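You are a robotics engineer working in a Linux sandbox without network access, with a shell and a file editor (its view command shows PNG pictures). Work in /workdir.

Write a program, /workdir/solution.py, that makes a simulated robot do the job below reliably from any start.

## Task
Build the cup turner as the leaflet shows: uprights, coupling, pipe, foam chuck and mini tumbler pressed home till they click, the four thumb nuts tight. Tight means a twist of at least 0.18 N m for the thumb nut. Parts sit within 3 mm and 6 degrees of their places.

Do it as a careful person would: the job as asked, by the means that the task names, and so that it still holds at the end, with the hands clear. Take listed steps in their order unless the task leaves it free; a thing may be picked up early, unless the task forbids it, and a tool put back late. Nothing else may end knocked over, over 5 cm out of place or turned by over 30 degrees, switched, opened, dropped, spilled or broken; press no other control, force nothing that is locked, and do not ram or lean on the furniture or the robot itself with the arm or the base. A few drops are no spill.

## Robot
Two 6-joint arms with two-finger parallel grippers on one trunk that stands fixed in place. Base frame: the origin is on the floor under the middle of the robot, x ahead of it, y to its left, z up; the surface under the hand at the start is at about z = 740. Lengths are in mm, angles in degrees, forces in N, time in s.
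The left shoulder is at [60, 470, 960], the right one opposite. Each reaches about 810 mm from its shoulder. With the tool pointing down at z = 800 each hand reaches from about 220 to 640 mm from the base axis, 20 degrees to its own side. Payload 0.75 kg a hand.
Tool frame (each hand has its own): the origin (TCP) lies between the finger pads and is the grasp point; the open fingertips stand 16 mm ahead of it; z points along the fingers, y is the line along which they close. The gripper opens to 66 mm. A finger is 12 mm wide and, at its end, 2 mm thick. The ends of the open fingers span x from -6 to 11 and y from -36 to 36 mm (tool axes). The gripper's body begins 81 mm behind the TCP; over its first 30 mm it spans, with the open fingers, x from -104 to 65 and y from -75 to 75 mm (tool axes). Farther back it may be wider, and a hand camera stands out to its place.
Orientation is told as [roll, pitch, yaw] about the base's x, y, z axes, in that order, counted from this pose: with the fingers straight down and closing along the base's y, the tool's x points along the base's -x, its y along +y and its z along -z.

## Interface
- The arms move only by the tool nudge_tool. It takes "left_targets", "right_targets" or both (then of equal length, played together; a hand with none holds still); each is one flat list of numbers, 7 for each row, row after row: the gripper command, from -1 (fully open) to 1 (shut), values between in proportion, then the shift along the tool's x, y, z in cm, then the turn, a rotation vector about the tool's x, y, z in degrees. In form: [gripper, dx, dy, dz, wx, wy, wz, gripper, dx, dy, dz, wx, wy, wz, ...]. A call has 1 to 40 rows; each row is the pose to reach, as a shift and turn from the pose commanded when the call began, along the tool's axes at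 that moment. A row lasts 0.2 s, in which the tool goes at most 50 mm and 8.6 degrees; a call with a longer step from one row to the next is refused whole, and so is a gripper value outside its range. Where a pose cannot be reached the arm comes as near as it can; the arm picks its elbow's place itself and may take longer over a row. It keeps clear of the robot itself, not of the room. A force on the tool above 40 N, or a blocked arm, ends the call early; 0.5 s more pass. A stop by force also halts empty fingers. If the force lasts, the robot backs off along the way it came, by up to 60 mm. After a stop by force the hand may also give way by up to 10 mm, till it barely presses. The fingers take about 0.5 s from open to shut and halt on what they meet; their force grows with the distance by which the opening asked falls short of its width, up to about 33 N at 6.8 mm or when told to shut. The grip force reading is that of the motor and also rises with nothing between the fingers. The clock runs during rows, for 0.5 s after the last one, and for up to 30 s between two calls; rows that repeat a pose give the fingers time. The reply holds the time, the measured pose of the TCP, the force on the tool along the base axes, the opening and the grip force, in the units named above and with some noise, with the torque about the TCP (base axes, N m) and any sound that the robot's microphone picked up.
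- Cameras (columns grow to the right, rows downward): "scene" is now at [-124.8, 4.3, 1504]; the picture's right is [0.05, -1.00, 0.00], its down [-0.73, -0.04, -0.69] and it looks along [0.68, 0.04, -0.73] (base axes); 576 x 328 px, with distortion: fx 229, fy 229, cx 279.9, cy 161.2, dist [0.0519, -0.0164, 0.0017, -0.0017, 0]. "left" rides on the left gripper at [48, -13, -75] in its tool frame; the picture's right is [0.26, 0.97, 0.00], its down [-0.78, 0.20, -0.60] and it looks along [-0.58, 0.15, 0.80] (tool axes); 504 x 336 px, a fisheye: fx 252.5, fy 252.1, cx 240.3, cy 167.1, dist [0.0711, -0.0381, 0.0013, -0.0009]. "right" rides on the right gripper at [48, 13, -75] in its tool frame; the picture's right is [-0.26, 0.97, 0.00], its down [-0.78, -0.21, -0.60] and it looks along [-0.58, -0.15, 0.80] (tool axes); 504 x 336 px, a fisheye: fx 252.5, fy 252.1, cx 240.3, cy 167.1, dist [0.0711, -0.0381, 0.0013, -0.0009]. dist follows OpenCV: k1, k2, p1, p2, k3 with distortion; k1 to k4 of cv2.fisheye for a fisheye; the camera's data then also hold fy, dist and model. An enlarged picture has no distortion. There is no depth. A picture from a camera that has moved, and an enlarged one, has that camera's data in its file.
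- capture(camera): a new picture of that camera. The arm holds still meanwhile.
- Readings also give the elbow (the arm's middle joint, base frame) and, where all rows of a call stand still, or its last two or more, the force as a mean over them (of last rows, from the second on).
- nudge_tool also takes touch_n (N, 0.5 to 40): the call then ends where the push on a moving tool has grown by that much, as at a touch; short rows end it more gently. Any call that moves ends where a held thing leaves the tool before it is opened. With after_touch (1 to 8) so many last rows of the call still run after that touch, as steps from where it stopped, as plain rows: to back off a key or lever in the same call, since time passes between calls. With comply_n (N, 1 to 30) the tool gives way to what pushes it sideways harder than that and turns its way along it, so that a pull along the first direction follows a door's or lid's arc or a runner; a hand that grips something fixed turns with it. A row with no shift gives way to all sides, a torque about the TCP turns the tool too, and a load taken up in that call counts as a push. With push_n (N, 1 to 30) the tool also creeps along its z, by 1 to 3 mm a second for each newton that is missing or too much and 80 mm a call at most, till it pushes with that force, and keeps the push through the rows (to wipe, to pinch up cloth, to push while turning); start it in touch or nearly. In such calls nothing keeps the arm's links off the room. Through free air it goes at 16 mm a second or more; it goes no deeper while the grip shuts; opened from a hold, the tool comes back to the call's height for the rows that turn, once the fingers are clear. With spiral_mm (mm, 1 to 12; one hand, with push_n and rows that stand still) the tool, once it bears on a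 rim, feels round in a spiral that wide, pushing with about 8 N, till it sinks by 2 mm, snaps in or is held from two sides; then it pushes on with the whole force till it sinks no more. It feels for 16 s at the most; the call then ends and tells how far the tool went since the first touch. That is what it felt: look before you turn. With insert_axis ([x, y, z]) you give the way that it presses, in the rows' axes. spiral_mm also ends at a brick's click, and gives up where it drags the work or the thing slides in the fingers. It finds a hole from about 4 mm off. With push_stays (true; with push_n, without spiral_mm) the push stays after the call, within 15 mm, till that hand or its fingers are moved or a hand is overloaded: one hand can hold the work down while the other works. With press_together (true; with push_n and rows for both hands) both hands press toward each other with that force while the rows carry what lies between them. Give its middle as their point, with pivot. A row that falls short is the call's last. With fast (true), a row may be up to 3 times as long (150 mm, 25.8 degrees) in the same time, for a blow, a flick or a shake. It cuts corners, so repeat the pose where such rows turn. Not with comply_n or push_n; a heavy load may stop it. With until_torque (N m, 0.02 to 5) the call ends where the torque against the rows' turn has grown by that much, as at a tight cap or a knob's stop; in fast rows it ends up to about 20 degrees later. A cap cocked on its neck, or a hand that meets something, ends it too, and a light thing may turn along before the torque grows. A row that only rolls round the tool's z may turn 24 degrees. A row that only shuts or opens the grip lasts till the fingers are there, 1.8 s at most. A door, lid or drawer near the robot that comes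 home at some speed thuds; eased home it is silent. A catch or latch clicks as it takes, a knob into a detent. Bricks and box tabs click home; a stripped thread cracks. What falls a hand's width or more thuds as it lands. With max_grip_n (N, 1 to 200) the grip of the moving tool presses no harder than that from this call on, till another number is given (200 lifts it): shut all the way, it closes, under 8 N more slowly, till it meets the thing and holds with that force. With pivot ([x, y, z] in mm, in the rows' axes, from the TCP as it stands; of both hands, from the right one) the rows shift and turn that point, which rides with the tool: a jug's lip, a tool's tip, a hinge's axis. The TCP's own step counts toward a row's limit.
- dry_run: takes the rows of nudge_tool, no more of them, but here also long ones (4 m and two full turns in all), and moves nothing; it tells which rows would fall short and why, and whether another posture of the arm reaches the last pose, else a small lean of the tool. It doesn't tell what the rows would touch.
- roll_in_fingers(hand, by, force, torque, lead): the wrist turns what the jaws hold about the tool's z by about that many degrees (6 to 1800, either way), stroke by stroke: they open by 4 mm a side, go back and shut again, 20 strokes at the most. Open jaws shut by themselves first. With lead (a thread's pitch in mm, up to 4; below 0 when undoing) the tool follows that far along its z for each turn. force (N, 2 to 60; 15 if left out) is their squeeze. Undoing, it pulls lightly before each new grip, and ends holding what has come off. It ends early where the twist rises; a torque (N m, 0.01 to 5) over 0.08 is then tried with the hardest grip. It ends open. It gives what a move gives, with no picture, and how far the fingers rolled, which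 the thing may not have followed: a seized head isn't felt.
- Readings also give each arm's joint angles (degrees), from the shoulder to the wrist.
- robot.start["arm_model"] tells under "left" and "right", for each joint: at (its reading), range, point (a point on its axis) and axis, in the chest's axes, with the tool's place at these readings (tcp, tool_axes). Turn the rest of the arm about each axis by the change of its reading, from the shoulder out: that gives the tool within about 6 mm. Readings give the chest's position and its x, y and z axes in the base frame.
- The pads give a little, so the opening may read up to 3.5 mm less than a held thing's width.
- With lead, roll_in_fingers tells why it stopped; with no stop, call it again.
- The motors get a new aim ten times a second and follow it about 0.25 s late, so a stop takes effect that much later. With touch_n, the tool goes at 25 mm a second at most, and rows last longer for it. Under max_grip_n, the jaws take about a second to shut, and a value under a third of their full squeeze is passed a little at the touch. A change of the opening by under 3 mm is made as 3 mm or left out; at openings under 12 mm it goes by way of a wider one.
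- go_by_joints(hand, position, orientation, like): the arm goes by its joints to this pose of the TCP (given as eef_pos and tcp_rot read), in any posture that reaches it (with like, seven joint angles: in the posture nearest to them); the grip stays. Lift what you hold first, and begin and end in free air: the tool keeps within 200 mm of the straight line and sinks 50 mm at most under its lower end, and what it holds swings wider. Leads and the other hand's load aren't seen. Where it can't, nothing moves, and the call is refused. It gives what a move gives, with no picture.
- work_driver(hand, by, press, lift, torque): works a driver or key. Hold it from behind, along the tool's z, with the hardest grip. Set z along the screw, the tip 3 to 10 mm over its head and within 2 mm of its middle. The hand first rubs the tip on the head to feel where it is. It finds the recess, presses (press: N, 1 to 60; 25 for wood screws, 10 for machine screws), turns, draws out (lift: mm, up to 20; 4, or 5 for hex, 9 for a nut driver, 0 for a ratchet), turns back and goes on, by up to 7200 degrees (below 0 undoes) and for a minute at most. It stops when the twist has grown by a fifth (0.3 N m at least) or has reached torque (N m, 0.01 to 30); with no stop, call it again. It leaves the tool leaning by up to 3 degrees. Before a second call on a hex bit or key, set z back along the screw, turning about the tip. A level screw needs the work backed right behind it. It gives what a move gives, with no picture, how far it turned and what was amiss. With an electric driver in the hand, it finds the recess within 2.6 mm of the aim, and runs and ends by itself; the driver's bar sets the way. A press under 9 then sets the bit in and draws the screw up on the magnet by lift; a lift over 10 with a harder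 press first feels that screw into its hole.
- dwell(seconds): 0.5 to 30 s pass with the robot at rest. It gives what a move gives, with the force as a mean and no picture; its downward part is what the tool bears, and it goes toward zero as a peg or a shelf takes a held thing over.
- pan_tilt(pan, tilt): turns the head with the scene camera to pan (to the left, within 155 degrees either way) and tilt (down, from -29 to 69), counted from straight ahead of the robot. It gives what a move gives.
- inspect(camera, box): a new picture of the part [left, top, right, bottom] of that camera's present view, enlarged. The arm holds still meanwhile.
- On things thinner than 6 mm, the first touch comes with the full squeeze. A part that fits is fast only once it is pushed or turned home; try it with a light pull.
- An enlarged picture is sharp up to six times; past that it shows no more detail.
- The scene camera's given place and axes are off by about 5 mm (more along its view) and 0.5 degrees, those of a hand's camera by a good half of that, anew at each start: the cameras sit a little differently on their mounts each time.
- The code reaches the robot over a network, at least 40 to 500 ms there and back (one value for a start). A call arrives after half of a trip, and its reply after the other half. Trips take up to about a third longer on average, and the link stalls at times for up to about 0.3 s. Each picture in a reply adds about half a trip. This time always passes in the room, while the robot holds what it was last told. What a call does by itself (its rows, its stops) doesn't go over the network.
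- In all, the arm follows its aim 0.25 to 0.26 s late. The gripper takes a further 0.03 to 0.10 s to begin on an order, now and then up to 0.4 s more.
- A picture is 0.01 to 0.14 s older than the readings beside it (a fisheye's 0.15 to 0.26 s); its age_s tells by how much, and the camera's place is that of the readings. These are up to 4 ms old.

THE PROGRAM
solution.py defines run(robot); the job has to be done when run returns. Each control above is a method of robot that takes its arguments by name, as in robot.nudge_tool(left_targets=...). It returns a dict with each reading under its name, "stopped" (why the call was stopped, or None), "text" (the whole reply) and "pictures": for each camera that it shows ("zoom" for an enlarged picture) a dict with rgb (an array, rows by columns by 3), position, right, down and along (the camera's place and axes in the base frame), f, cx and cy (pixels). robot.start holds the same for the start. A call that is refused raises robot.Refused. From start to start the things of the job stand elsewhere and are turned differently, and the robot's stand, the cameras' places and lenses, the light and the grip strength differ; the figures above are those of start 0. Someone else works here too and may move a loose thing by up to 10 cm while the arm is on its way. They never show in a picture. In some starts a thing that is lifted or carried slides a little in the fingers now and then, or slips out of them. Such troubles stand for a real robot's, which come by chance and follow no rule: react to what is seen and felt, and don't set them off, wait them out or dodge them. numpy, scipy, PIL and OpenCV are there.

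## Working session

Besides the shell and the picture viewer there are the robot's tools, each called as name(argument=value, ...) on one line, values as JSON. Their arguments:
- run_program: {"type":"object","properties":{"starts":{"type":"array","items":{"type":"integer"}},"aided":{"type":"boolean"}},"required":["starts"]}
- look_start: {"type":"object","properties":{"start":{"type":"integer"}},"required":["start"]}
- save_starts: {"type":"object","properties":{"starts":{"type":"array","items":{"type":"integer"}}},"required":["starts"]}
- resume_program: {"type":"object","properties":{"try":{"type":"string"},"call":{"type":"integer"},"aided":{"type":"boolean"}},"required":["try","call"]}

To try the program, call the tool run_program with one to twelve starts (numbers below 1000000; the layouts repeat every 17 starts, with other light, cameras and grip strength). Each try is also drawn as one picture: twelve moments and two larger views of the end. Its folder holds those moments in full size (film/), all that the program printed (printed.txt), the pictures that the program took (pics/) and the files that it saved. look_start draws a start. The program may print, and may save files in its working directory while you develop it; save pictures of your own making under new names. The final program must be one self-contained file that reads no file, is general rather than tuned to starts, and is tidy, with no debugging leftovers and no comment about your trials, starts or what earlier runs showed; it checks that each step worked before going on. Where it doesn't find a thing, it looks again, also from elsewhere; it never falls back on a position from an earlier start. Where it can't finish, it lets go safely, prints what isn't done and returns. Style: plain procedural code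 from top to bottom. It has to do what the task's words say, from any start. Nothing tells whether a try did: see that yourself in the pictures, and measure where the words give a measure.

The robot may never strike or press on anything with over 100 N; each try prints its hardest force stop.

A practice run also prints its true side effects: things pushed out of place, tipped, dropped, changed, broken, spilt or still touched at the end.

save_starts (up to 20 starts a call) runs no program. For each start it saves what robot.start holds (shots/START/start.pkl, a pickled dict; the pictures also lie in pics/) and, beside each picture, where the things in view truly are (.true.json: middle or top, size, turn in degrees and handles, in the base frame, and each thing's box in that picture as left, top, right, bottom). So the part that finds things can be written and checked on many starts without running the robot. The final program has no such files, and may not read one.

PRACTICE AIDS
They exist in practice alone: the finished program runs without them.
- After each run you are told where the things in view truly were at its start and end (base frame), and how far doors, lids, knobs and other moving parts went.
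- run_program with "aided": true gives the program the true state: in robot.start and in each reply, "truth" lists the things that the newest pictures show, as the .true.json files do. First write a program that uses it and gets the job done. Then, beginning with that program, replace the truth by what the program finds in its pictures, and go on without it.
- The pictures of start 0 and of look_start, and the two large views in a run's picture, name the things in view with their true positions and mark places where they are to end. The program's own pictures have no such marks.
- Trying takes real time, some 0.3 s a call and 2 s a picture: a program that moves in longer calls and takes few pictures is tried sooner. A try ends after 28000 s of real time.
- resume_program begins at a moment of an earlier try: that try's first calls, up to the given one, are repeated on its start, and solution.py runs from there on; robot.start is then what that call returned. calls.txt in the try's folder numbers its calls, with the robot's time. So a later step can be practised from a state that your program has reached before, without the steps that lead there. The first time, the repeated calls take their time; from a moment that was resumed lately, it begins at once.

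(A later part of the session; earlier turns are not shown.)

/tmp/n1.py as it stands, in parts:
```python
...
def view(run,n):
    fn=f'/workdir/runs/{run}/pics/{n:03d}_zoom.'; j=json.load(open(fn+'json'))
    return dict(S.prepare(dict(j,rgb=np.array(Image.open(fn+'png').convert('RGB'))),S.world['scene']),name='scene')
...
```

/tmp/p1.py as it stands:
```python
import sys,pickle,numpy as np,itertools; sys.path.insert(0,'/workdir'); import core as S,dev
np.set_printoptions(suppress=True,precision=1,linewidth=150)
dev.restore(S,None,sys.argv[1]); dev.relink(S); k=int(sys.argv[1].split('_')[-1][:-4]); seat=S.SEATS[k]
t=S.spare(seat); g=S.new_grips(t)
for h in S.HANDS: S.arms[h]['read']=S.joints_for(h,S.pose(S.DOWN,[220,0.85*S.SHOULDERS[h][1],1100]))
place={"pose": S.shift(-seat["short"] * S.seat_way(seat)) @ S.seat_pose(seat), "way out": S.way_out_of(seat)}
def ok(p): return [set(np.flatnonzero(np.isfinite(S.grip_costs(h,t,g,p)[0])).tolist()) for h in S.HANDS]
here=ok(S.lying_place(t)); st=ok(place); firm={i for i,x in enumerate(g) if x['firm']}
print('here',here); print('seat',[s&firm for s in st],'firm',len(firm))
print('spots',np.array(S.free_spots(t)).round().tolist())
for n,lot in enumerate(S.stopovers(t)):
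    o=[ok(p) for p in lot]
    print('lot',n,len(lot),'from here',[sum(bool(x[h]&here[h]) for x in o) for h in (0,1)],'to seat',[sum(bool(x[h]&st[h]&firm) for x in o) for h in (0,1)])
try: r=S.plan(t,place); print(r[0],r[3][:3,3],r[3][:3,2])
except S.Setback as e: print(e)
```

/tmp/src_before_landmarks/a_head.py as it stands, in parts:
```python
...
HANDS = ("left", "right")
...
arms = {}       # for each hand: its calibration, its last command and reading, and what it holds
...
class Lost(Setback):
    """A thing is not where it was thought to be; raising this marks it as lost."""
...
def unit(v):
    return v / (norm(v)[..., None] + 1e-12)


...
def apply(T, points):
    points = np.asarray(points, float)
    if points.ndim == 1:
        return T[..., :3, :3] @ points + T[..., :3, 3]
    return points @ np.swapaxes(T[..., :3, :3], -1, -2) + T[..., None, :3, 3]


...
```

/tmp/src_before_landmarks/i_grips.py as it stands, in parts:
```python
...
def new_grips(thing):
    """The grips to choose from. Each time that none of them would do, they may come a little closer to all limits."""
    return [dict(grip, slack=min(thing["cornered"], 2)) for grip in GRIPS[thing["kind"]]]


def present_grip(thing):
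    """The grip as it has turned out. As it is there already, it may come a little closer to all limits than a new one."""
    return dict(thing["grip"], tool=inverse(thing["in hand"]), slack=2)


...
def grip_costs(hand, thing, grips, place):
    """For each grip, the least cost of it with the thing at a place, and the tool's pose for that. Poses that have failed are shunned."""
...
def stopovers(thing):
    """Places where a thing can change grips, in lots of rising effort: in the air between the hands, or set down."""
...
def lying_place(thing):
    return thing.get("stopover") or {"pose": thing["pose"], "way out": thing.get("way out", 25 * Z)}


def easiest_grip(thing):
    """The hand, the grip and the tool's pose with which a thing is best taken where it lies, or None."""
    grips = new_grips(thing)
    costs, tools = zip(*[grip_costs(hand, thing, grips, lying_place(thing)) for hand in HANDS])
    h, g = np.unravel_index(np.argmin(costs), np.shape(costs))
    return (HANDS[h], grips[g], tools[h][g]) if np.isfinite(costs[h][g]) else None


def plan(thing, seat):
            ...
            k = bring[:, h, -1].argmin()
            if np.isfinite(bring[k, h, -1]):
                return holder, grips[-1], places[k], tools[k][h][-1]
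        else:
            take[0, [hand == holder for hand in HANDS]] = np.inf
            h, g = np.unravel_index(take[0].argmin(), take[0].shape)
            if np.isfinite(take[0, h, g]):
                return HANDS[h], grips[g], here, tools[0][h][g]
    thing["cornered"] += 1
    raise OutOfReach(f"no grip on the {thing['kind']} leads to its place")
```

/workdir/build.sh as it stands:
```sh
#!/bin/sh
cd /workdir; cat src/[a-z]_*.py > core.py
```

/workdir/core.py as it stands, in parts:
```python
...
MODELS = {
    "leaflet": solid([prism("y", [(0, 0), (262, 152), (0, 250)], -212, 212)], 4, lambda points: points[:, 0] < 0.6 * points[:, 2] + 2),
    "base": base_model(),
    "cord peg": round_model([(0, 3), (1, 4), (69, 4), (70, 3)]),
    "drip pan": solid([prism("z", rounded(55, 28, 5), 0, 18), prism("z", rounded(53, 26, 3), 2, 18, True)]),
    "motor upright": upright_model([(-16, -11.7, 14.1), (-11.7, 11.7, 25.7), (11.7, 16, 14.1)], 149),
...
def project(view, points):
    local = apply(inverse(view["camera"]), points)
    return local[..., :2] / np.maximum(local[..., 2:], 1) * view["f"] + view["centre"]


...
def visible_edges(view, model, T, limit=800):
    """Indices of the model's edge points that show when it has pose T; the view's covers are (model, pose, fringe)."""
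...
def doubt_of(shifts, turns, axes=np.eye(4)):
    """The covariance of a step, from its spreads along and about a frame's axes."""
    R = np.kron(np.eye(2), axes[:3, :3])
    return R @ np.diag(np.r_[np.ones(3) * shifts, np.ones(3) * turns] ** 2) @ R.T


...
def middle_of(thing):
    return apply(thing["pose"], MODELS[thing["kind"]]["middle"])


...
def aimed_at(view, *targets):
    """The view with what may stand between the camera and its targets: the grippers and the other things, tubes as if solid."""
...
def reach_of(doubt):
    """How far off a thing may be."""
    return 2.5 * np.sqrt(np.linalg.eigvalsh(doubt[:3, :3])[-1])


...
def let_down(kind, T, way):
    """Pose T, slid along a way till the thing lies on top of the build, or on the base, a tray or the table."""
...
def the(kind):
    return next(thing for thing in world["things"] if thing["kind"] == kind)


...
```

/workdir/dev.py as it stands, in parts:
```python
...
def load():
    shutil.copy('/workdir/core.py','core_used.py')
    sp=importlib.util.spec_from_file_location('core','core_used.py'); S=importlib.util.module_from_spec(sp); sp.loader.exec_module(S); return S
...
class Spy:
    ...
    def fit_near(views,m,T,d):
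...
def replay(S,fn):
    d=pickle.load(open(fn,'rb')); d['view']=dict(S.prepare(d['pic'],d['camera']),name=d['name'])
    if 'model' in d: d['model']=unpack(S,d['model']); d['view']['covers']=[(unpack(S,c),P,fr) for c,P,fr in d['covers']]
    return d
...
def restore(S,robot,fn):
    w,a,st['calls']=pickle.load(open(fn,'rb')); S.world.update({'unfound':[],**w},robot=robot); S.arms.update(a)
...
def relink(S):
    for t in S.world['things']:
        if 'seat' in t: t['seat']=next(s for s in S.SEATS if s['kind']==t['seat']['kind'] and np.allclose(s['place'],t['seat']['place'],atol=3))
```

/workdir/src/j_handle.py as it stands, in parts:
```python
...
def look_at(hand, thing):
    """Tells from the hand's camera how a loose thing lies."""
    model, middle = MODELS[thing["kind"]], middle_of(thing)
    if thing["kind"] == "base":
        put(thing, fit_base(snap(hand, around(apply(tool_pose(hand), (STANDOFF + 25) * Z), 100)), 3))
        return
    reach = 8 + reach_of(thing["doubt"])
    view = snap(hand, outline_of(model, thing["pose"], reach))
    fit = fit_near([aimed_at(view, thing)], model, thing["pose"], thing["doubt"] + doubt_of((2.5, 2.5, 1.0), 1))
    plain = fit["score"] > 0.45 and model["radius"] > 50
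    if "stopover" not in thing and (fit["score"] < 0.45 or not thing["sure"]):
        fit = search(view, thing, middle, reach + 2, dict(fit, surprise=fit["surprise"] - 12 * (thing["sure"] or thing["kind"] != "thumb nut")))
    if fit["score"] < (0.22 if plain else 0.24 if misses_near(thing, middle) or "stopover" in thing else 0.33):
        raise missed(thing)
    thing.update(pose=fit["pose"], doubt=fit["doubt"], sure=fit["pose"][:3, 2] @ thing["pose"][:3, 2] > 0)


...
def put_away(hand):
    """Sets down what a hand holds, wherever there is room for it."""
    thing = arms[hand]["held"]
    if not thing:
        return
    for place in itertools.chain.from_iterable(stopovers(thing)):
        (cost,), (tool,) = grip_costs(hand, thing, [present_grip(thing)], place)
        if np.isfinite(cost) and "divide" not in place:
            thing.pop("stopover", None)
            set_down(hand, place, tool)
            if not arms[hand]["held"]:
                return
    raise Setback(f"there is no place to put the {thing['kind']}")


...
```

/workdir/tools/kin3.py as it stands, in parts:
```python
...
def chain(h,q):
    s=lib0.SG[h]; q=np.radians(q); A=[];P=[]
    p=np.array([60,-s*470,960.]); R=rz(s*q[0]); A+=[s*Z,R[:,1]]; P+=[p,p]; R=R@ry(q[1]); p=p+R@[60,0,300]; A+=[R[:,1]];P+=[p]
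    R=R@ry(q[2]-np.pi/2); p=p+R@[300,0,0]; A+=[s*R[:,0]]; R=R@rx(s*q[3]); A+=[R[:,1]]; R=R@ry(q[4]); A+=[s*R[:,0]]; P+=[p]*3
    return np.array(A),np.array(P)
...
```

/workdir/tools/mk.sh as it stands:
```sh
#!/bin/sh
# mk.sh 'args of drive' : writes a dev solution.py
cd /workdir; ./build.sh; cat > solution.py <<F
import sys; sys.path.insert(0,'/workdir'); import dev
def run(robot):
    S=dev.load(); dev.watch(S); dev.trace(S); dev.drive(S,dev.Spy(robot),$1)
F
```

```bash
cd /workdir; python /tmp/p1.py runs/052_start234/state_1.pkl; awk '/SEAT 1/,0' runs/052_start234/log.txt | head -30 | cut -c1-170; python - <<'E'
import sys; sys.path.insert(0,'/workdir'); import core as S,dev,numpy as np
np.set_printoptions(suppress=True,precision=2)
dev.restore(S,None,'runs/052_start234/state_1.pkl'); dev.relink(S)
for t in S.world['things']:
    if t['kind']=='cord peg': print(t['pose'],t['sure'],t['lost'],t['cornered'],t.keys())
E
```

```text
here [set(), set()]
seat [{2, 4, 5, 6, 7, 8, 9, 10, 11, 12, 13, 14, 15, 16, 17, 18, 19, 20, 21, 23}, {2, 4, 5, 6, 7, 18, 19, 20, 21, 23}] firm 26
spots [[559.0, 16.0, 740.0], [439.0, 292.0, 740.0], [439.0, -356.0, 740.0], [559.0, 88.0, 740.0], [559.0, -44.0, 740.0], [559.0, 52.0, 740.0], [475.0, 304.0, 740.0], [439.0, -392.0, 740.0], [559.0, 124.0, 740.0], [595.0, -44.0, 740.0], [595.0, 16.0, 740.0], [511.0, 304.0, 740.0], [439.0, -428.0, 740.0], [595.0, 88.0, 740.0], [631.0, -44.0, 740.0]]
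lot 0 12 from here [0, 0] to seat [12, 12]
lot 1 60 from here [0, 0] to seat [0, 0]
lot 2 120 from here [0, 0] to seat [0, 0]
lot 3 3 from here [0, 0] to seat [3, 2]
no grip on the cord peg leads to its place
[260 622s] === SEAT 1 cord peg
[260 622s] station [453.7  91.3 739.6] base [453.7  91.3 739.6] -90
[260 622s] PRINT Setback: no grip on the cord peg leads to its place.
[263 650s] station [446.  154.  739.6] base [453.7  91.3 739.6] -90
[265 655s]   #189 base+ left sc 0.71 su 1 [ 0.2  0.6  0.6 -0.3 -0.1 -0.3] 0.4s
[267 659s]   settle 2 [ 0.  -1.4 -0.1 -0.1 -0.1 -0.3]
[269 662s]   settle 1 [ 0.2 -0.5  0.7  0.1  0.2  0.1]
[270 664s]   shut tcp [406.7 102.5 767.7] F [ 0.  -0.1  0.2] M [0.23, -0.16, 0.05] w 34.2 g 31.1
[276 673s]   #190 base+ left sc 0.80 su 0 [ 0.2 -0.6 -0.1  0.1 -0.2  0.3] 0.3s
[276 673s] station [444.4 155.6 739.6] base [444.4 155.6 739.6] -90
[276 673s] PRINT Setback: no grip on the cord peg leads to its place.
[279 696s] station [454.  136.  739.6] base [444.4 155.6 739.6] -90
[281 701s]   #191 base+ left sc 0.68 su 0 [-0.5  0.   0.3  0.1 -0.  -0.1] 0.3s
[282 704s]   settle 1 [-0.4 -0.  -1.8  0.  -0.  -0.1]
[285 708s]   settle 2 [ 0.1 -0.4  0.2  0.1  0.1  0.2]
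[286 710s]   shut tcp [396.3 160.2 767.1] F [ 0.5 -0.3 -0.5] M [-0.24, 0.2, -0.03] w 34.2 g 31.1
[292 718s]   #192 base+ left sc 0.67 su 0 [ 0.2 -0.8  0.3  0.   0.  -0.1] 0.3s
[292 718s] station [446.  178.  739.6] base [452.2 137.3 739.6] -90
[294 721s]   #193 base+ left sc 0.66 su 0 [ 0.1 -0.   0.4  0.   0.  -0. ] 0.5s
[295 724s]   settle 1 [ 0.1  0.2  0.3  0.2  0.  -0.1]
[296 726s]   settle 0 [-0.5  0.7  0.4  0.1 -0.   0.2]
[297 727s]   shut tcp [404.  142.8 767.4] F [ 0.6 -0.6  0.2] M [0.21, -0.33, 0.01] w 34.2 g 30.7
[303 736s]   #194 base+ left sc 0.68 su 0 [ 0.2 -0.1  0.3  0.   0.  -0.1] 0.3s
[303 736s] station [445.  179.  739.6] base [445.  179.  739.6] -90
[303 736s] PRINT Setback: no grip on the cord peg leads to its place.
[306 760s] station [454.  136.  739.6] base [445.  179.  739.6] -90
[308 765s]   #195 base+ left sc 0.68 su 0 [-0.4  0.2  0.2  0.1  0.1 -0. ] 0.4s
[309 768s]   settle 1 [-1.4  0.7 -0.2 -0.   0.1 -0. ]
[311 771s]   settle 1 [ 0.2 -0.5  0.5 -0.1 -0.1 -0.1]
[312 773s]   shut tcp [397.2 183.8 767.6] F [-0.7  0.1 -0.5] M [-0.06, 0.13, -0.02] w 34.2 g 31.3
[[  0.84  -0.23   0.5  542.26]
 [  0.49  -0.12  -0.87  44.58]
 [  0.26   0.97   0.01 743.54]
 [  0.     0.     0.     1.  ]] False False 1 dict_keys(['kind', 'pose', 'doubt', 'sure', 'lost', 'misses', 'failed', 'cornered', 'grip', 'in hand', 'anchor', 'doubted'])
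[[ -0.71   0.71   0.01 501.69]
 [  0.71   0.71  -0.02 158.39]
 [ -0.02  -0.01  -1.   816.  ]
 [  0.     0.     0.     1.  ]] True False 0 dict_keys(['kind', 'pose', 'doubt', 'sure', 'lost', 'misses', 'failed', 'cornered', 'grip', 'in hand', 'anchor', 'doubted', 'seat', 'slack', 'on base'])
```

```bash
cd /workdir; grep -n "class Lost" -A10 src/a_head.py; python - <<'E'
import sys; sys.path.insert(0,'/tmp'); from ed import *
sub('src/j_handle.py','''    fit = fit_near([aimed_at(view, thing)], model, thing["pose"], thing["doubt"] + doubt_of((2.5, 2.5, 1.0), 1))
''','''    fit = fit_near([aimed_at(view, thing)], model, thing["pose"], thing["doubt"] + blur)
    lifted = let_down(thing["kind"], fit["pose"], unit(middle - view["camera"][:3, 3]))
    if not thing["sure"] and lifted[2, 3] > fit["pose"][2, 3] + 5:
        fit = max(dict(fit, surprise=fit["surprise"] + 40), fit_near([aimed_at(view, thing)], model, lifted, blur), key=merit)
''')
sub('src/j_handle.py','''    reach = 8 + reach_of(thing["doubt"])
''','''    reach, blur = 8 + reach_of(thing["doubt"]), doubt_of((2.5, 2.5, 1.0), 1)
''')
sub('src/j_handle.py','''    """Tells from the hand's camera how a loose thing lies."""''','''    """Tells from the hand's camera how a loose thing lies. A fit that is sunk into the ground is tried nearer to the camera."""''')
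sub('src/j_handle.py','''    """Sets down what a hand holds, wherever there is room for it."""''','''    """Sets down what a hand holds where there is room for it and, if there is such a place, where it can be taken again."""''')
sub('src/j_handle.py','''    for place in itertools.chain.from_iterable(stopovers(thing)):
        (cost,), (tool,) = grip_costs(hand, thing, [present_grip(thing)], place)
        if np.isfinite(cost) and "divide" not in place:
''','''    places = [place for lot in stopovers(thing) for place in lot if "divide" not in place]
    for for_good, place in itertools.product((False, True), places):
        (cost,), (tool,) = grip_costs(hand, thing, [present_grip(thing)], place)
        if np.isfinite(cost) and (for_good or easiest_grip(thing, place)):
''')
sub('src/i_grips.py','''def easiest_grip(thing):
    """The hand, the grip and the tool's pose with which a thing is best taken where it lies, or None."""
    grips = new_grips(thing)
    costs, tools = zip(*[grip_costs(hand, thing, grips, lying_place(thing)) for hand in HANDS])''','''def easiest_grip(thing, place=None):
    """The hand, the grip and the tool's pose with which a thing is best taken at a place or where it lies, or None."""
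    grips = new_grips(thing)
    costs, tools = zip(*[grip_costs(hand, thing, grips, place or lying_place(thing)) for hand in HANDS])''')
sub('src/i_grips.py','''    thing["cornered"] += 1
''','''    thing["cornered"] += 1
    if thing["cornered"] % 3 == 0 and not holder and np.isinf(costs[0]).all():
        raise Lost(f"the {thing['kind']} can't be gripped where it seems to lie", thing)
''')
E
./build.sh; cat > /tmp/u2.py <<'E'
import sys,os; sys.path.insert(0,'/workdir'); os.chdir('/tmp/t1')
import dev,numpy as np
np.set_printoptions(suppress=True,precision=2)
S=dev.load()
class R: pass
dev.restore(S,R,'/workdir/runs/052_start235/state_2.pkl'); dev.relink(S)
pan=S.the('drip pan')
d=dev.replay(S,'/workdir/runs/052_start235/ov/109.pkl')
S.tool_pose=lambda h:d['tools'][h][0]; S.arms['right']['opening']=d['tools']['right'][1]
pan.update(pose=d['T'],doubt=d['doubt']-S.doubt_of((2.5,2.5,1),1),sure=False)
S.snap=lambda h,p:d['view']
fn=S.fit_near
def f(*a):
    r=fn(*a); print('fit',round(r['score'],2),round(r['surprise']),S.apply(r['pose'],S.MODELS['drip pan']['middle'])); return r
S.fit_near=f
S.look_at('right',pan); print(S.middle_of(pan),pan['pose'][:3,2],S.easiest_grip(pan) is not None)
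E
python /tmp/u2.py; grep -i "pan" runs/052_start235/printed.txt | tail -3
```

```text
29:class Lost(Setback):
30-    """A thing is not where it was thought to be; raising this marks it as lost."""
31-
32-    def __init__(self, message, thing):
33-        super().__init__(message)
34-        thing["lost"] = True
35-
36-
37-# ---------------------------------------------------------------- poses
38-
39-def norm(v):
fit 0.73 11 [ 432.98 -399.07  743.64]
fit 0.54 7 [ 436.67 -393.71  756.25]
[ 437.63 -391.89  757.7 ] [-0.14  0.01  0.99] True
[286 580s] Setback: no grip on the drip pan leads to its place.
[304 619s] Setback: no grip on the drip pan leads to its place.
[304 619s] FAILED seat 2 drip pan it failed 12 times
```

```bash
cd /workdir; cat >> /tmp/u2.py <<'E'
import cv2
v=S.aimed_at(d['view'],pan); m=S.MODELS['drip pan']; ims=[]
for T in (d['fit']['pose'],pan['pose']):
    im=np.ascontiguousarray(d['pic']['rgb'][...,::-1]); k=S.visible_edges(v,m,T)
    for p in S.project(v,S.apply(T,m['points'][k])): cv2.circle(im,tuple(np.round(p*8).astype(int)),5,(0,255,255),-1,cv2.LINE_AA,3)
    ims.append(cv2.resize(im,(640,640)))
cv2.imwrite('/tmp/m.jpg',np.hstack(ims))
E
python /tmp/u2.py; grep -n '"drip pan"' src/c_parts.py | head -3
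```

```text
fit 0.73 11 [ 432.98 -399.07  743.64]
fit 0.54 7 [ 436.67 -393.71  756.25]
[ 437.63 -391.89  757.7 ] [-0.14  0.01  0.99] True
57:    "drip pan": solid([prism("z", rounded(55, 28, 5), 0, 18), prism("z", rounded(53, 26, 3), 2, 18, True)]),
77:SYMMETRY = {"left tray": 2, "right tray": 2, "drip pan": 2, "motor upright": 2, "pipe upright": 2, "motor clamp": 2, "pipe clamp": 2,
87:    "drip pan": [UPRIGHT, INVERTED, ON_EDGE, ON_FACE], "cord peg": [ON_FACE, UPRIGHT], "pipe": [(1, 0, 0.015)],
```

View /tmp/m.jpg

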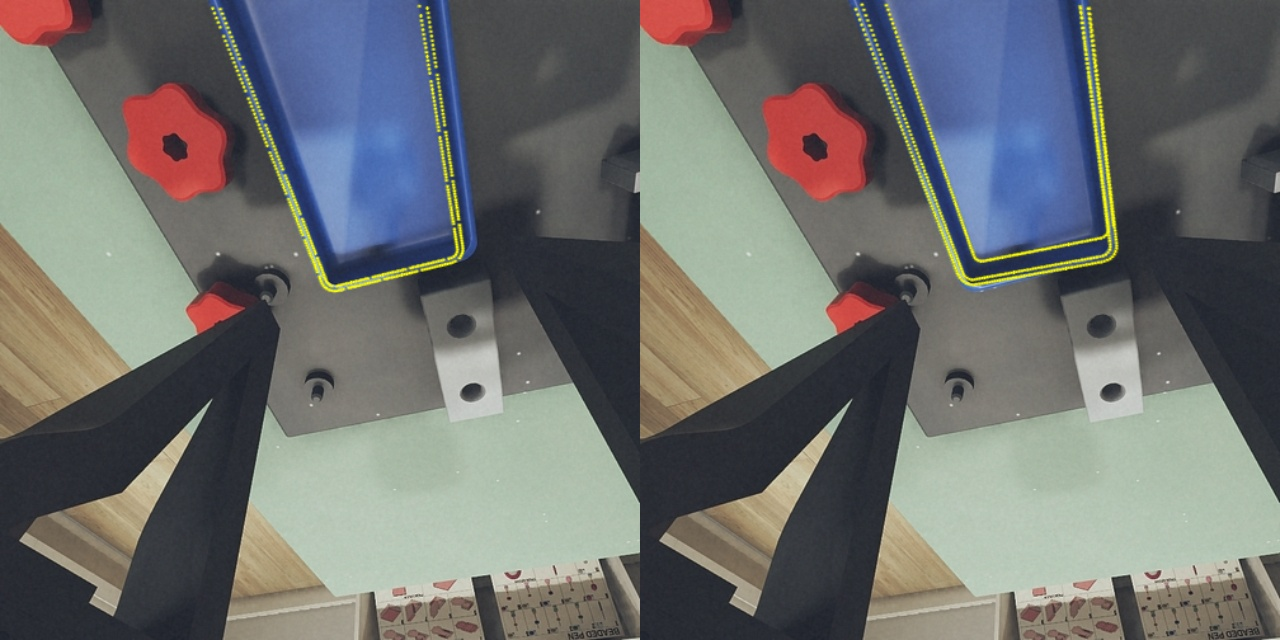

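```bash
cd /workdir; (timeout 280 python tools/fake.py 13 > /tmp/f13.txt 2>&1 &) ; timeout 280 python tools/fake.py 12 2>&1 | tail -5; sleep 20; tail -5 /tmp/f13.txt; tools/mk.sh 'last=20'; cat solution.py | head -20
```

```text
12 t 1244 calls 402 pics 102 cpu 48 BASE [362.  46.] | cord peg l[-11, -48] R<30 R>seat30 | cord peg R<15 R>seat15 | motor L<15 L>seat0 | thumb nut R<31 R>stop30 L<0 L>seat0 | thumb nut R<0 R>stop0 L<0 L>seat0 | coupling L<0 L>seat0 helpr[90, 52, 22]/0 | pipe R<33 R>seat30 helpl[-125, 0, 138]/45 | thumb nut R<15 R>stop15 L<15 L>stop15 L<0 L>seat0 | thumb nut R<15 R>stop15 L<15 L>stop15 L<0 L>seat0 | foam chuck R<0 R>seat0 helpl[-125, 0, 138]/0 | tumbler R<0 R>seat0 helpl[-125, 0, 138]/0
import sys; sys.path.insert(0,'/workdir'); import dev
def run(robot):
    S=dev.load(); dev.watch(S); dev.trace(S); dev.drive(S,dev.Spy(robot),last=20)
```

```bash
sleep 25; cat /tmp/f13.txt | cut -c1-600
```

```text
13 t 1444 calls 465 pics 116 cpu 90 BASE [462. 118.] | cord peg l[-11, -48] R<0 R>air90 L<air90 L>seat0 | cord peg R<0 R>air90 L<air90 L>seat0 | drip pan R<30 R>seat30 | motor upright L<30 L>stop30 L<0 L>seat0 | pipe upright L<15 L>seat15 | motor L<30 L>seat0 | thumb nut R<15 R>stop15 L<0 L>seat0 | thumb nut R<0 R>air90 L<air77 L>stop15 L<0 L>seat0 | coupling L<0 L>seat0 helpr[146, -52, 22]/0 | pipe ASIDE tumbler [ 461. -380.  767.] R<41 R>air33 L<air15 L>seat0 helpr[146, -52, 22]/0 | thumb nut R<15 R>stop15 L<15 L>stop15 L<0 L>seat0 | thumb nut R<15 R>stop15 L<15 L>stop15 L<0 L>seat0 | foam c
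```

run_program(starts=[268,285,269,262,265,267,270,260])

```text
start 268: the program ran to its end; ended at 2007 s after 1057 calls; force stops 0; side effects: none; picture: runs/053_start268/film.png
truly, at the start (base frame, mm): turner base middle [591.0, 186.0, 753.0], turned 148.0 degrees; motor clamp middle [576.0, 550.0, 767.0], turned -40.0 degrees; thick washer middle [473.0, 541.0, 760.0], turned 90.0 degrees; thick washer middle [473.0, 487.0, 760.0], turned 90.0 degrees; pipe clamp middle [565.0, 468.0, 760.0], turned -90.0 degrees; thick washer middle [473.0, 433.0, 760.0], turned 90.0 degrees; thick washer middle [473.0, 379.0, 760.0], turned 90.0 degrees; gear motor middle [685.0, 391.0, 777.0], turned 179.0 degrees; drip pan middle [550.0, -158.0, 758.0], turned -90.0 degrees; cord peg middle [551.0, -264.0, 786.0], turned 90.0 degrees; cord peg middle [551.0, -300.0, 786.0], turned 90.0 degrees; motor upright middle [685.0, 540.0, 823.0], turned -90.0 degrees; thumb nut middle [473.0, -58.0, 748.0], turned 154.0 degrees; thumb nut middle [410.0, -157.0, 748.0], turned 0.0 degrees; pipe upright middle [685.0, 468.0, 816.0], turned -90.0 degrees; thumb nut middle [481.0, -236.0, 762.0], turned 90.0 degrees
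truly, at the end (base frame, mm): turner base middle [472.0, 111.0, 753.0], turned -88.0 degrees; motor clamp middle [469.0, 235.0, 859.0], turned -89.0 degrees; thick washer middle [508.0, 236.0, 879.0], turned 91.0 degrees; thick washer middle [429.0, 234.0, 879.0], turned 92.0 degrees; pipe clamp middle [473.0, 118.0, 852.0], turned -88.0 degrees; thick washer middle [513.0, 120.0, 865.0], turned 88.0 degrees; thick washer middle [433.0, 117.0, 865.0], turned 76.0 degrees; gear motor middle [469.0, 226.0, 841.0], turned -178.0 degrees; drip pan middle [475.0, 24.0, 770.0], turned 91.0 degrees; cord peg middle [518.0, 178.0, 781.0], turned -151.0 degrees; cord peg middle [422.0, 175.0, 781.0], turned -89.0 degrees; motor upright middle [469.0, 236.0, 820.0], turned 92.0 degrees; thumb nut middle [429.0, 235.0, 888.0], turned 120.0 degrees; thumb nut middle [509.0, 237.0, 888.0], turned 2.0 degrees; pipe upright middle [472.0, 119.0, 813.0], turned -88.0 degrees; thumb nut middle [512.0, 120.0, 874.0], turned 155.0 degrees
[156 338s] Setback: the base is not where it was.
[181 376s] Setback: the motor upright is not where it was.
[576 1097s] Setback: the tumbler was not reached, as something is in the hand's way.
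[884 1655s] Setback: no grip on the foam chuck leads to its place.
[953 1795s] Setback: no grip on the tumbler leads to its place.
[981 1862s] Setback: no grip on the tumbler leads to its place.
[999 1918s] Setback: the tumbler is not where it was.
END 1057 2007.2 owed 0 real 3507 cpu 347

start 285: the program ran to its end; ended at 912 s after 473 calls; force stops 0; side effects: none; picture: runs/053_start285/film.png
truly, at the start (base frame, mm): turner base middle [591.0, 186.0, 753.0], turned 148.0 degrees; motor clamp middle [576.0, 550.0, 767.0], turned -40.0 degrees; thick washer middle [473.0, 541.0, 760.0], turned 90.0 degrees; thick washer middle [473.0, 487.0, 760.0], turned 90.0 degrees; pipe clamp middle [565.0, 468.0, 760.0], turned -90.0 degrees; thick washer middle [473.0, 433.0, 760.0], turned 90.0 degrees; thick washer middle [473.0, 379.0, 760.0], turned 90.0 degrees; gear motor middle [685.0, 391.0, 777.0], turned 179.0 degrees; drip pan middle [550.0, -158.0, 758.0], turned -89.0 degrees; cord peg middle [551.0, -264.0, 786.0], turned 91.0 degrees; cord peg middle [551.0, -300.0, 786.0], turned 91.0 degrees; motor upright middle [685.0, 540.0, 823.0], turned -90.0 degrees; thumb nut middle [473.0, -57.0, 748.0], turned 154.0 degrees; thumb nut middle [410.0, -157.0, 748.0], turned 0.0 degrees; pipe upright middle [685.0, 468.0, 816.0], turned -90.0 degrees; thumb nut middle [481.0, -236.0, 762.0], turned 91.0 degrees
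truly, at the end (base frame, mm): turner base middle [529.0, 167.0, 753.0], turned -90.0 degrees; motor clamp middle [576.0, 550.0, 767.0], turned -40.0 degrees; thick washer middle [473.0, 541.0, 760.0], turned 90.0 degrees; thick washer middle [473.0, 487.0, 760.0], turned 90.0 degrees; pipe clamp middle [555.0, 468.0, 760.0], turned -93.0 degrees; thick washer middle [473.0, 379.0, 760.0], turned 90.0 degrees; gear motor middle [685.0, 390.0, 777.0], turned 24.0 degrees; drip pan middle [528.0, 83.0, 770.0], turned 89.0 degrees; cord peg middle [482.0, 233.0, 781.0], turned -90.0 degrees; motor upright middle [530.0, 292.0, 820.0], turned -90.0 degrees; thumb nut middle [473.0, -57.0, 748.0], turned 154.0 degrees; thumb nut middle [410.0, -157.0, 748.0], turned 0.0 degrees; pipe upright middle [650.0, 419.0, 798.0], turned -62.0 degrees; thumb nut middle [481.0, -236.0, 762.0], turned 91.0 degrees; thumb nut middle [460.0, -286.0, 757.0], turned 152.0 degrees; brass coupling middle [565.0, 392.0, 770.0], turned 179.0 degrees
[193 395s] Setback: the motor upright was not reached, as something is in the hand's way.
[235 465s] Setback: the move was stopped: stopped in row 5 (left hand): the held thing left the tool; the commanded pose is now the measured one.
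[274 547s] Setback: the pipe upright is not where it was.
[295 582s] Setback: the pipe upright is not where it was.
[328 644s] Setback: no grip on the pipe upright leads to its place.
[343 676s] Setback: no grip on the pipe upright leads to its place.
[358 706s] Setback: the pipe upright can't be gripped where it seems to lie.
[390 761s] Setback: the pipe upright was missed by the fingers.
[410 788s] Setback: no grip on the pipe upright leads to its place.
[425 816s] Setback: no grip on the pipe upright leads to its place.
[441 845s] Setback: no grip on the pipe upright leads to its place.
[455 872s] Setback: no grip on the pipe upright leads to its place.
[470 901s] Setback: no grip on the pipe upright leads to its place.
[470 901s] FAILED seat 4 pipe upright it failed 12 times
END 473 911.6 owed 0 real 1355 cpu 255

start 269: the program ran to its end; ended at 1512 s after 806 calls; force stops 0; side effects: none; picture: runs/053_start269/film.png
truly, at the start (base frame, mm): turner base middle [562.0, -108.0, 753.0], turned -90.0 degrees; motor clamp middle [457.0, 385.0, 764.0], turned -141.0 degrees; thick washer middle [373.0, 341.0, 760.0], turned 90.0 degrees; thick washer middle [373.0, 287.0, 760.0], turned 90.0 degrees; pipe clamp middle [318.0, 304.0, 750.0], turned -1.0 degrees; thick washer middle [373.0, 233.0, 760.0], turned 90.0 degrees; thick washer middle [373.0, 179.0, 760.0], turned 90.0 degrees; gear motor middle [585.0, 191.0, 777.0], turned 179.0 degrees; drip pan middle [462.0, -365.0, 758.0], turned -92.0 degrees; cord peg middle [458.0, -471.0, 786.0], turned 88.0 degrees; cord peg middle [457.0, -507.0, 786.0], turned 88.0 degrees; motor upright middle [644.0, 353.0, 823.0], turned 11.0 degrees; thumb nut middle [363.0, -287.0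, 749.0], turned -59.0 degrees; thumb nut middle [392.0, -385.0, 762.0], turned 88.0 degrees; pipe upright middle [585.0, 268.0, 816.0], turned -90.0 degrees; thumb nut middle [372.0, -443.0, 758.0], turned -134.0 degrees
truly, at the end (base frame, mm): turner base middle [361.0, -37.0, 753.0], turned -90.0 degrees; motor clamp middle [457.0, 385.0, 764.0], turned -141.0 degrees; thick washer middle [373.0, 341.0, 760.0], turned 90.0 degrees; thick washer middle [373.0, 287.0, 760.0], turned 90.0 degrees; pipe clamp middle [318.0, 304.0, 750.0], turned -1.0 degrees; thick washer middle [373.0, 233.0, 760.0], turned 90.0 degrees; thick washer middle [373.0, 179.0, 760.0], turned 90.0 degrees; gear motor middle [585.0, 191.0, 777.0], turned 179.0 degrees; drip pan middle [360.0, -120.0, 770.0], turned -90.0 degrees; cord peg middle [409.0, 30.0, 781.0], turned 120.0 degrees; cord peg middle [313.0, 29.0, 781.0], turned 149.0 degrees; motor upright middle [634.0, 399.0, 820.0], turned 17.0 degrees; thumb nut middle [363.0, -287.0, 749.0], turned -59.0 degrees; thumb nut middle [392.0, -385.0, 762.0], turned 88.0 degrees; pipe upright middle [585.0, 268.0, 816.0], turned -90.0 degrees; thumb nut middle [372.0, -443.0, 758.0], turned -134.0 degrees
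[164 287s] Setback: the move was stopped: stopped in row 6 (left hand): the held thing left the tool; the commanded pose is now the measured one.
[213 379s] Setback: the motor upright is not where it was.
[270 495s] Setback: the motor upright is not where it was.
[316 582s] Setback: the motor upright is not where it was.
[365 670s] Setback: the motor upright was not found.
[420 784s] Setback: the motor upright was not reached, as something is in the hand's way.
[482 912s] Setback: the motor upright is not where it was.
[529 998s] Setback: the motor upright was not found.
[595 1119s] Setback: the motor upright is not where it was.
[653 1219s] Setback: the motor upright was not found.
[729 1369s] Setback: the motor upright is not where it was.
[803 1504s] Setback: the motor upright is not where it was.
[803 1504s] FAILED seat 3 motor upright it failed 12 times
END 806 1511.5 owed 0 real 2576 cpu 749

start 262: the program ran to its end; ended at 581 s after 320 calls; force stops 0; side effects: none; picture: runs/053_start262/film.png
truly, at the start (base frame, mm): turner base middle [527.0, -2.0, 753.0], turned 63.0 degrees; motor clamp middle [529.0, 363.0, 767.0], turned -95.0 degrees; thick washer middle [423.0, 391.0, 760.0], turned 90.0 degrees; thick washer middle [423.0, 337.0, 760.0], turned 90.0 degrees; pipe clamp middle [515.0, 318.0, 760.0], turned -90.0 degrees; thick washer middle [423.0, 283.0, 760.0], turned 90.0 degrees; thick washer middle [423.0, 229.0, 760.0], turned 90.0 degrees; gear motor middle [635.0, 241.0, 777.0], turned 179.0 degrees; drip pan middle [497.0, -300.0, 758.0], turned -90.0 degrees; cord peg middle [497.0, -406.0, 786.0], turned 90.0 degrees; cord peg middle [497.0, -442.0, 786.0], turned 90.0 degrees; motor upright middle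 [641.0, 524.0, 756.0], turned -130.0 degrees; thumb nut middle [402.0, -237.0, 757.0], turned -40.0 degrees; thumb nut middle [442.0, -321.0, 759.0], turned -162.0 degrees; pipe upright middle [635.0, 318.0, 816.0], turned -90.0 degrees; thumb nut middle [398.0, -372.0, 757.0], turned 3.0 degrees
truly, at the end (base frame, mm): turner base middle [465.0, -4.0, 753.0], turned -91.0 degrees; motor clamp middle [529.0, 363.0, 767.0], turned -95.0 degrees; thick washer middle [423.0, 391.0, 760.0], turned 90.0 degrees; thick washer middle [423.0, 337.0, 760.0], turned 90.0 degrees; pipe clamp middle [515.0, 318.0, 760.0], turned -90.0 degrees; thick washer middle [423.0, 283.0, 760.0], turned 90.0 degrees; thick washer middle [423.0, 229.0, 760.0], turned 90.0 degrees; gear motor middle [635.0, 241.0, 777.0], turned 179.0 degrees; drip pan middle [465.0, -88.0, 770.0], turned -90.0 degrees; cord peg middle [514.0, 61.0, 781.0], turned 89.0 degrees; cord peg middle [418.0, 62.0, 781.0], turned 120.0 degrees; motor upright middle [675.0, 594.0, 756.0], turned -86.0 degrees; thumb nut middle [402.0, -237.0, 757.0], turned -40.0 degrees; thumb nut middle [442.0, -322.0, 759.0], turned -159.0 degrees; pipe upright middle [635.0, 318.0, 816.0], turned -90.0 degrees; thumb nut middle [398.0, -372.0, 757.0], turned 3.0 degrees
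[161 294s] Setback: the motor upright was not reached, as something is in the hand's way.
[171 302s] Setback: no grip on the motor upright leads to its place.
[189 335s] Setback: no grip on the motor upright leads to its place.
[208 371s] Setback: the motor upright can't be gripped where it seems to lie.
[217 384s] Setback: no grip on the motor upright leads to its place.
[234 417s] Setback: no grip on the motor upright leads to its place.
[249 449s] Setback: the motor upright can't be gripped where it seems to lie.
[258 461s] Setback: no grip on the motor upright leads to its place.
[273 491s] Setback: no grip on the motor upright leads to its place.
[292 527s] Setback: the motor upright can't be gripped where it seems to lie.
[301 539s] Setback: no grip on the motor upright leads to its place.
[317 569s] Setback: no grip on the motor upright leads to its place.
[317 569s] FAILED seat 3 motor upright it failed 12 times
END 320 580.8 owed 0 real 837 cpu 158

start 265: the program ran to its end; ended at 2036 s after 1052 calls; force stops 0; side effects: none; picture: runs/053_start265/film.png
truly, at the start (base frame, mm): turner base middle [468.0, 58.0, 753.0], turned 163.0 degrees; motor clamp middle [431.0, 497.0, 767.0], turned -19.0 degrees; thick washer middle [323.0, 491.0, 760.0], turned 90.0 degrees; thick washer middle [323.0, 437.0, 760.0], turned 90.0 degrees; pipe clamp middle [415.0, 418.0, 760.0], turned -90.0 degrees; thick washer middle [323.0, 383.0, 760.0], turned 90.0 degrees; thick washer middle [323.0, 329.0, 760.0], turned 90.0 degrees; gear motor middle [535.0, 341.0, 777.0], turned 179.0 degrees; drip pan middle [399.0, -200.0, 758.0], turned -90.0 degrees; cord peg middle [400.0, -306.0, 786.0], turned 90.0 degrees; cord peg middle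 [400.0, -342.0, 786.0], turned 90.0 degrees; motor upright middle [594.0, 492.0, 823.0], turned 55.0 degrees; thumb nut middle [285.0, -179.0, 754.0], turned -41.0 degrees; thumb nut middle [361.0, -290.0, 757.0], turned 71.0 degrees; pipe upright middle [535.0, 418.0, 816.0], turned -90.0 degrees; thumb nut middle [291.0, -370.0, 749.0], turned -85.0 degrees
truly, at the end (base frame, mm): turner base middle [294.0, 71.0, 753.0], turned -92.0 degrees; motor clamp middle [300.0, 195.0, 859.0], turned -93.0 degrees; thick washer middle [340.0, 194.0, 879.0], turned 72.0 degrees; thick washer middle [259.0, 198.0, 879.0], turned 72.0 degrees; pipe clamp middle [294.0, 79.0, 852.0], turned -93.0 degrees; thick washer middle [334.0, 78.0, 865.0], turned 103.0 degrees; thick washer middle [255.0, 81.0, 865.0], turned 3.0 degrees; drip pan middle [291.0, -15.0, 770.0], turned -91.0 degrees; cord peg middle [249.0, 140.0, 781.0], turned -153.0 degrees; motor upright middle [300.0, 196.0, 820.0], turned 87.0 degrees; thumb nut middle [255.0, 81.0, 874.0], turned 92.0 degrees; thumb nut middle [260.0, 198.0, 888.0], turned 28.0 degrees; pipe upright middle [295.0, 79.0, 813.0], turned 88.0 degrees; thumb nut middle [340.0, 194.0, 888.0], turned -86.0 degrees; thumb nut middle [335.0, 78.0, 874.0], turned 32.0 degrees; brass coupling middle [298.0, 163.0, 840.0], turned 178.0 degrees
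[71 166s] Setback: the base is not where it was.
[234 445s] Setback: the pipe upright did not go in.
[522 996s] Setback: the base is not where it was.
[561 1068s] Setback: the base is not where it was.
[825 1573s] Setback: no grip on the thumb nut leads to its place.
[857 1642s] Setback: the thumb nut was missed by the fingers.
END 1052 2036.3 owed 0 real 3517 cpu 291

start 267: the program ran to its end; ended at 1753 s after 860 calls; force stops 0; side effects: none; picture: runs/053_start267/film.png
truly, at the start (base frame, mm): turner base middle [502.0, 38.0, 753.0], turned -119.0 degrees; motor clamp middle [446.0, 462.0, 764.0], turned 41.0 degrees; thick washer middle [365.0, 428.0, 760.0], turned 93.0 degrees; thick washer middle [368.0, 374.0, 760.0], turned 93.0 degrees; pipe clamp middle [461.0, 361.0, 760.0], turned -87.0 degrees; thick washer middle [371.0, 320.0, 760.0], turned 93.0 degrees; thick washer middle [375.0, 266.0, 760.0], turned 93.0 degrees; gear motor middle [586.0, 291.0, 777.0], turned -177.0 degrees; drip pan middle [456.0, -262.0, 758.0], turned -99.0 degrees; cord peg middle [439.0, -367.0, 786.0], turned 81.0 degrees; cord peg middle [433.0, -403.0, 786.0], turned 81.0 degrees; motor upright middle [577.0, 440.0, 823.0], turned -87.0 degrees; thumb nut middle [390.0, -176.0, 749.0], turned -105.0 degrees; thumb nut middle [345.0, -250.0, 754.0], turned -110.0 degrees; pipe upright middle [581.0, 368.0, 816.0], turned -87.0 degrees; thumb nut middle [327.0, -418.0, 749.0], turned 70.0 degrees
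truly, at the end (base frame, mm): turner base middle [370.0, 52.0, 753.0], turned -88.0 degrees; motor clamp middle [364.0, 178.0, 859.0], turned -88.0 degrees; thick washer middle [404.0, 179.0, 879.0], turned 93.0 degrees; thick washer middle [326.0, 176.0, 879.0], turned 94.0 degrees; pipe clamp middle [370.0, 59.0, 852.0], turned -88.0 degrees; thick washer middle [410.0, 62.0, 865.0], turned 122.0 degrees; thick washer middle [330.0, 59.0, 865.0], turned 96.0 degrees; gear motor middle [365.0, 168.0, 841.0], turned -177.0 degrees; drip pan middle [372.0, -33.0, 770.0], turned -88.0 degrees; cord peg middle [415.0, 120.0, 781.0], turned -178.0 degrees; cord peg middle [319.0, 116.0, 781.0], turned 92.0 degrees; motor upright middle [365.0, 177.0, 820.0], turned -88.0 degrees; thumb nut middle [405.0, 179.0, 888.0], turned -80.0 degrees; thumb nut middle [325.0, 176.0, 888.0], turned 102.0 degrees; pipe upright middle [369.0, 60.0, 813.0], turned -87.0 degrees; thumb nut middle [409.0, 62.0, 874.0], turned -143.0 degrees
[436 882s] Setback: the base is not where it was.
[776 1587s] Setback: the foam chuck is not seen in the fingers.
END 860 1752.4 owed 0 real 3125 cpu 211

start 270: the program ran to its end; ended at 1880 s after 930 calls; force stops 0; side effects: none; picture: runs/053_start270/film.png
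truly, at the start (base frame, mm): turner base middle [449.0, 60.0, 753.0], turned 146.0 degrees; motor clamp middle [413.0, 488.0, 767.0], turned -89.0 degrees; thick washer middle [321.0, 488.0, 760.0], turned 91.0 degrees; thick washer middle [322.0, 434.0, 760.0], turned 91.0 degrees; pipe clamp middle [414.0, 416.0, 760.0], turned -89.0 degrees; thick washer middle [322.0, 380.0, 760.0], turned 91.0 degrees; thick washer middle [323.0, 326.0, 760.0], turned 91.0 degrees; gear motor middle [535.0, 341.0, 777.0], turned 180.0 degrees; drip pan middle [425.0, -206.0, 758.0], turned -89.0 degrees; cord peg middle [427.0, -312.0, 786.0], turned 91.0 degrees; cord peg middle [427.0, -348.0, 786.0], turned 91.0 degrees; motor upright middle [533.0, 490.0, 823.0], turned -89.0 degrees; thumb nut middle [355.0, -176.0, 762.0], turned 91.0 degrees; thumb nut middle [360.0, -132.0, 750.0], turned -104.0 degrees; pipe upright middle [534.0, 418.0, 816.0], turned -89.0 degrees; thumb nut middle [365.0, -328.0, 759.0], turned 162.0 degrees
truly, at the end (base frame, mm): turner base middle [294.0, 44.0, 753.0], turned -92.0 degrees; motor clamp middle [298.0, 169.0, 859.0], turned -92.0 degrees; thick washer middle [338.0, 167.0, 879.0], turned 86.0 degrees; thick washer middle [259.0, 170.0, 879.0], turned 88.0 degrees; pipe clamp middle [293.0, 53.0, 852.0], turned -92.0 degrees; thick washer middle [334.0, 50.0, 865.0], turned 87.0 degrees; thick washer middle [255.0, 53.0, 865.0], turned 88.0 degrees; gear motor middle [298.0, 159.0, 840.0], turned 178.0 degrees; drip pan middle [290.0, -40.0, 770.0], turned -93.0 degrees; cord peg middle [344.0, 107.0, 781.0], turned 88.0 degrees; cord peg middle [248.0, 112.0, 781.0], turned 117.0 degrees; motor upright middle [299.0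, 168.0, 820.0], turned -92.0 degrees; thumb nut middle [339.0, 167.0, 888.0], turned 97.0 degrees; thumb nut middle [259.0, 170.0, 888.0], turned 158.0 degrees; pipe upright middle [294.0, 52.0, 813.0], turned -92.0 degrees; thumb nut middle [334.0, 50.0, 874.0], turned 96.0 degrees
[589 1154s] Setback: the thumb nut is not where it was.
[686 1377s] Setback: no grip on the thumb nut leads to its place.
END 930 1880.2 owed 0 real 3444 cpu 227

start 260: the program ran to its end; ended at 1889 s after 1067 calls; force stops 0; side effects: none; picture: runs/053_start260/film.png
truly, at the start (base frame, mm): turner base middle [532.0, 120.0, 753.0], turned -91.0 degrees; motor clamp middle [536.0, 542.0, 767.0], turned -176.0 degrees; thick washer middle [423.0, 541.0, 760.0], turned 90.0 degrees; thick washer middle [423.0, 487.0, 760.0], turned 90.0 degrees; pipe clamp middle [515.0, 468.0, 760.0], turned -90.0 degrees; thick washer middle [423.0, 433.0, 760.0], turned 90.0 degrees; thick washer middle [423.0, 379.0, 760.0], turned 90.0 degrees; gear motor middle [635.0, 391.0, 777.0], turned 179.0 degrees; drip pan middle [504.0, -145.0, 758.0], turned -94.0 degrees; cord peg middle [497.0, -250.0, 786.0], turned 86.0 degrees; cord peg middle [495.0, -286.0, 786.0], turned 86.0 degrees; motor upright middle [635.0, 540.0, 823.0], turned -90.0 degrees; thumb nut middle [411.0, -100.0, 757.0], turned -148.0 degrees; thumb nut middle [433.0, -163.0, 762.0], turned 86.0 degrees; pipe upright middle [635.0, 468.0, 816.0], turned -90.0 degrees; thumb nut middle [455.0, -316.0, 749.0], turned -82.0 degrees
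truly, at the end (base frame, mm): turner base middle [410.0, 102.0, 753.0], turned -92.0 degrees; motor clamp middle [414.0, 227.0, 859.0], turned 88.0 degrees; thick washer middle [454.0, 225.0, 879.0], turned 72.0 degrees; thick washer middle [374.0, 228.0, 879.0], turned 69.0 degrees; pipe clamp middle [411.0, 109.0, 852.0], turned -92.0 degrees; thick washer middle [450.0, 108.0, 865.0], turned 103.0 degrees; thick washer middle [370.0, 111.0, 865.0], turned 69.0 degrees; gear motor middle [413.0, 217.0, 841.0], turned -2.0 degrees; drip pan middle [408.0, 17.0, 770.0], turned -93.0 degrees; cord peg middle [460.0, 166.0, 781.0], turned 150.0 degrees; cord peg middle [364.0, 169.0, 781.0], turned -179.0 degrees; motor upright middle [413.0, 227.0, 820.0], turned -92.0 degrees; thumb nut middle [453.0, 225.0, 888.0], turned -145.0 degrees; thumb nut middle [373.0, 228.0, 888.0], turned 93.0 degrees; pipe upright middle [410.0, 110.0, 813.0], turned -92.0 degrees; thumb nut middle [370.0, 111.0, 874.0], turned -46.0 degrees
[55 115s] Setback: the base is not where it was.
[224 394s] Setback: the move was stopped: stopped in row 5 (left hand): the held thing left the tool; the commanded pose is now the measured one.
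[493 881s] Setback: the base is not where it was.
[578 1037s] Setback: the pipe has slid in the fingers.
[689 1215s] Setback: the pipe is not home.
[978 1737s] Setback: the foam chuck is not seen in the fingers.
END 1067 1888.9 owed 0 real 3433 cpu 257
```

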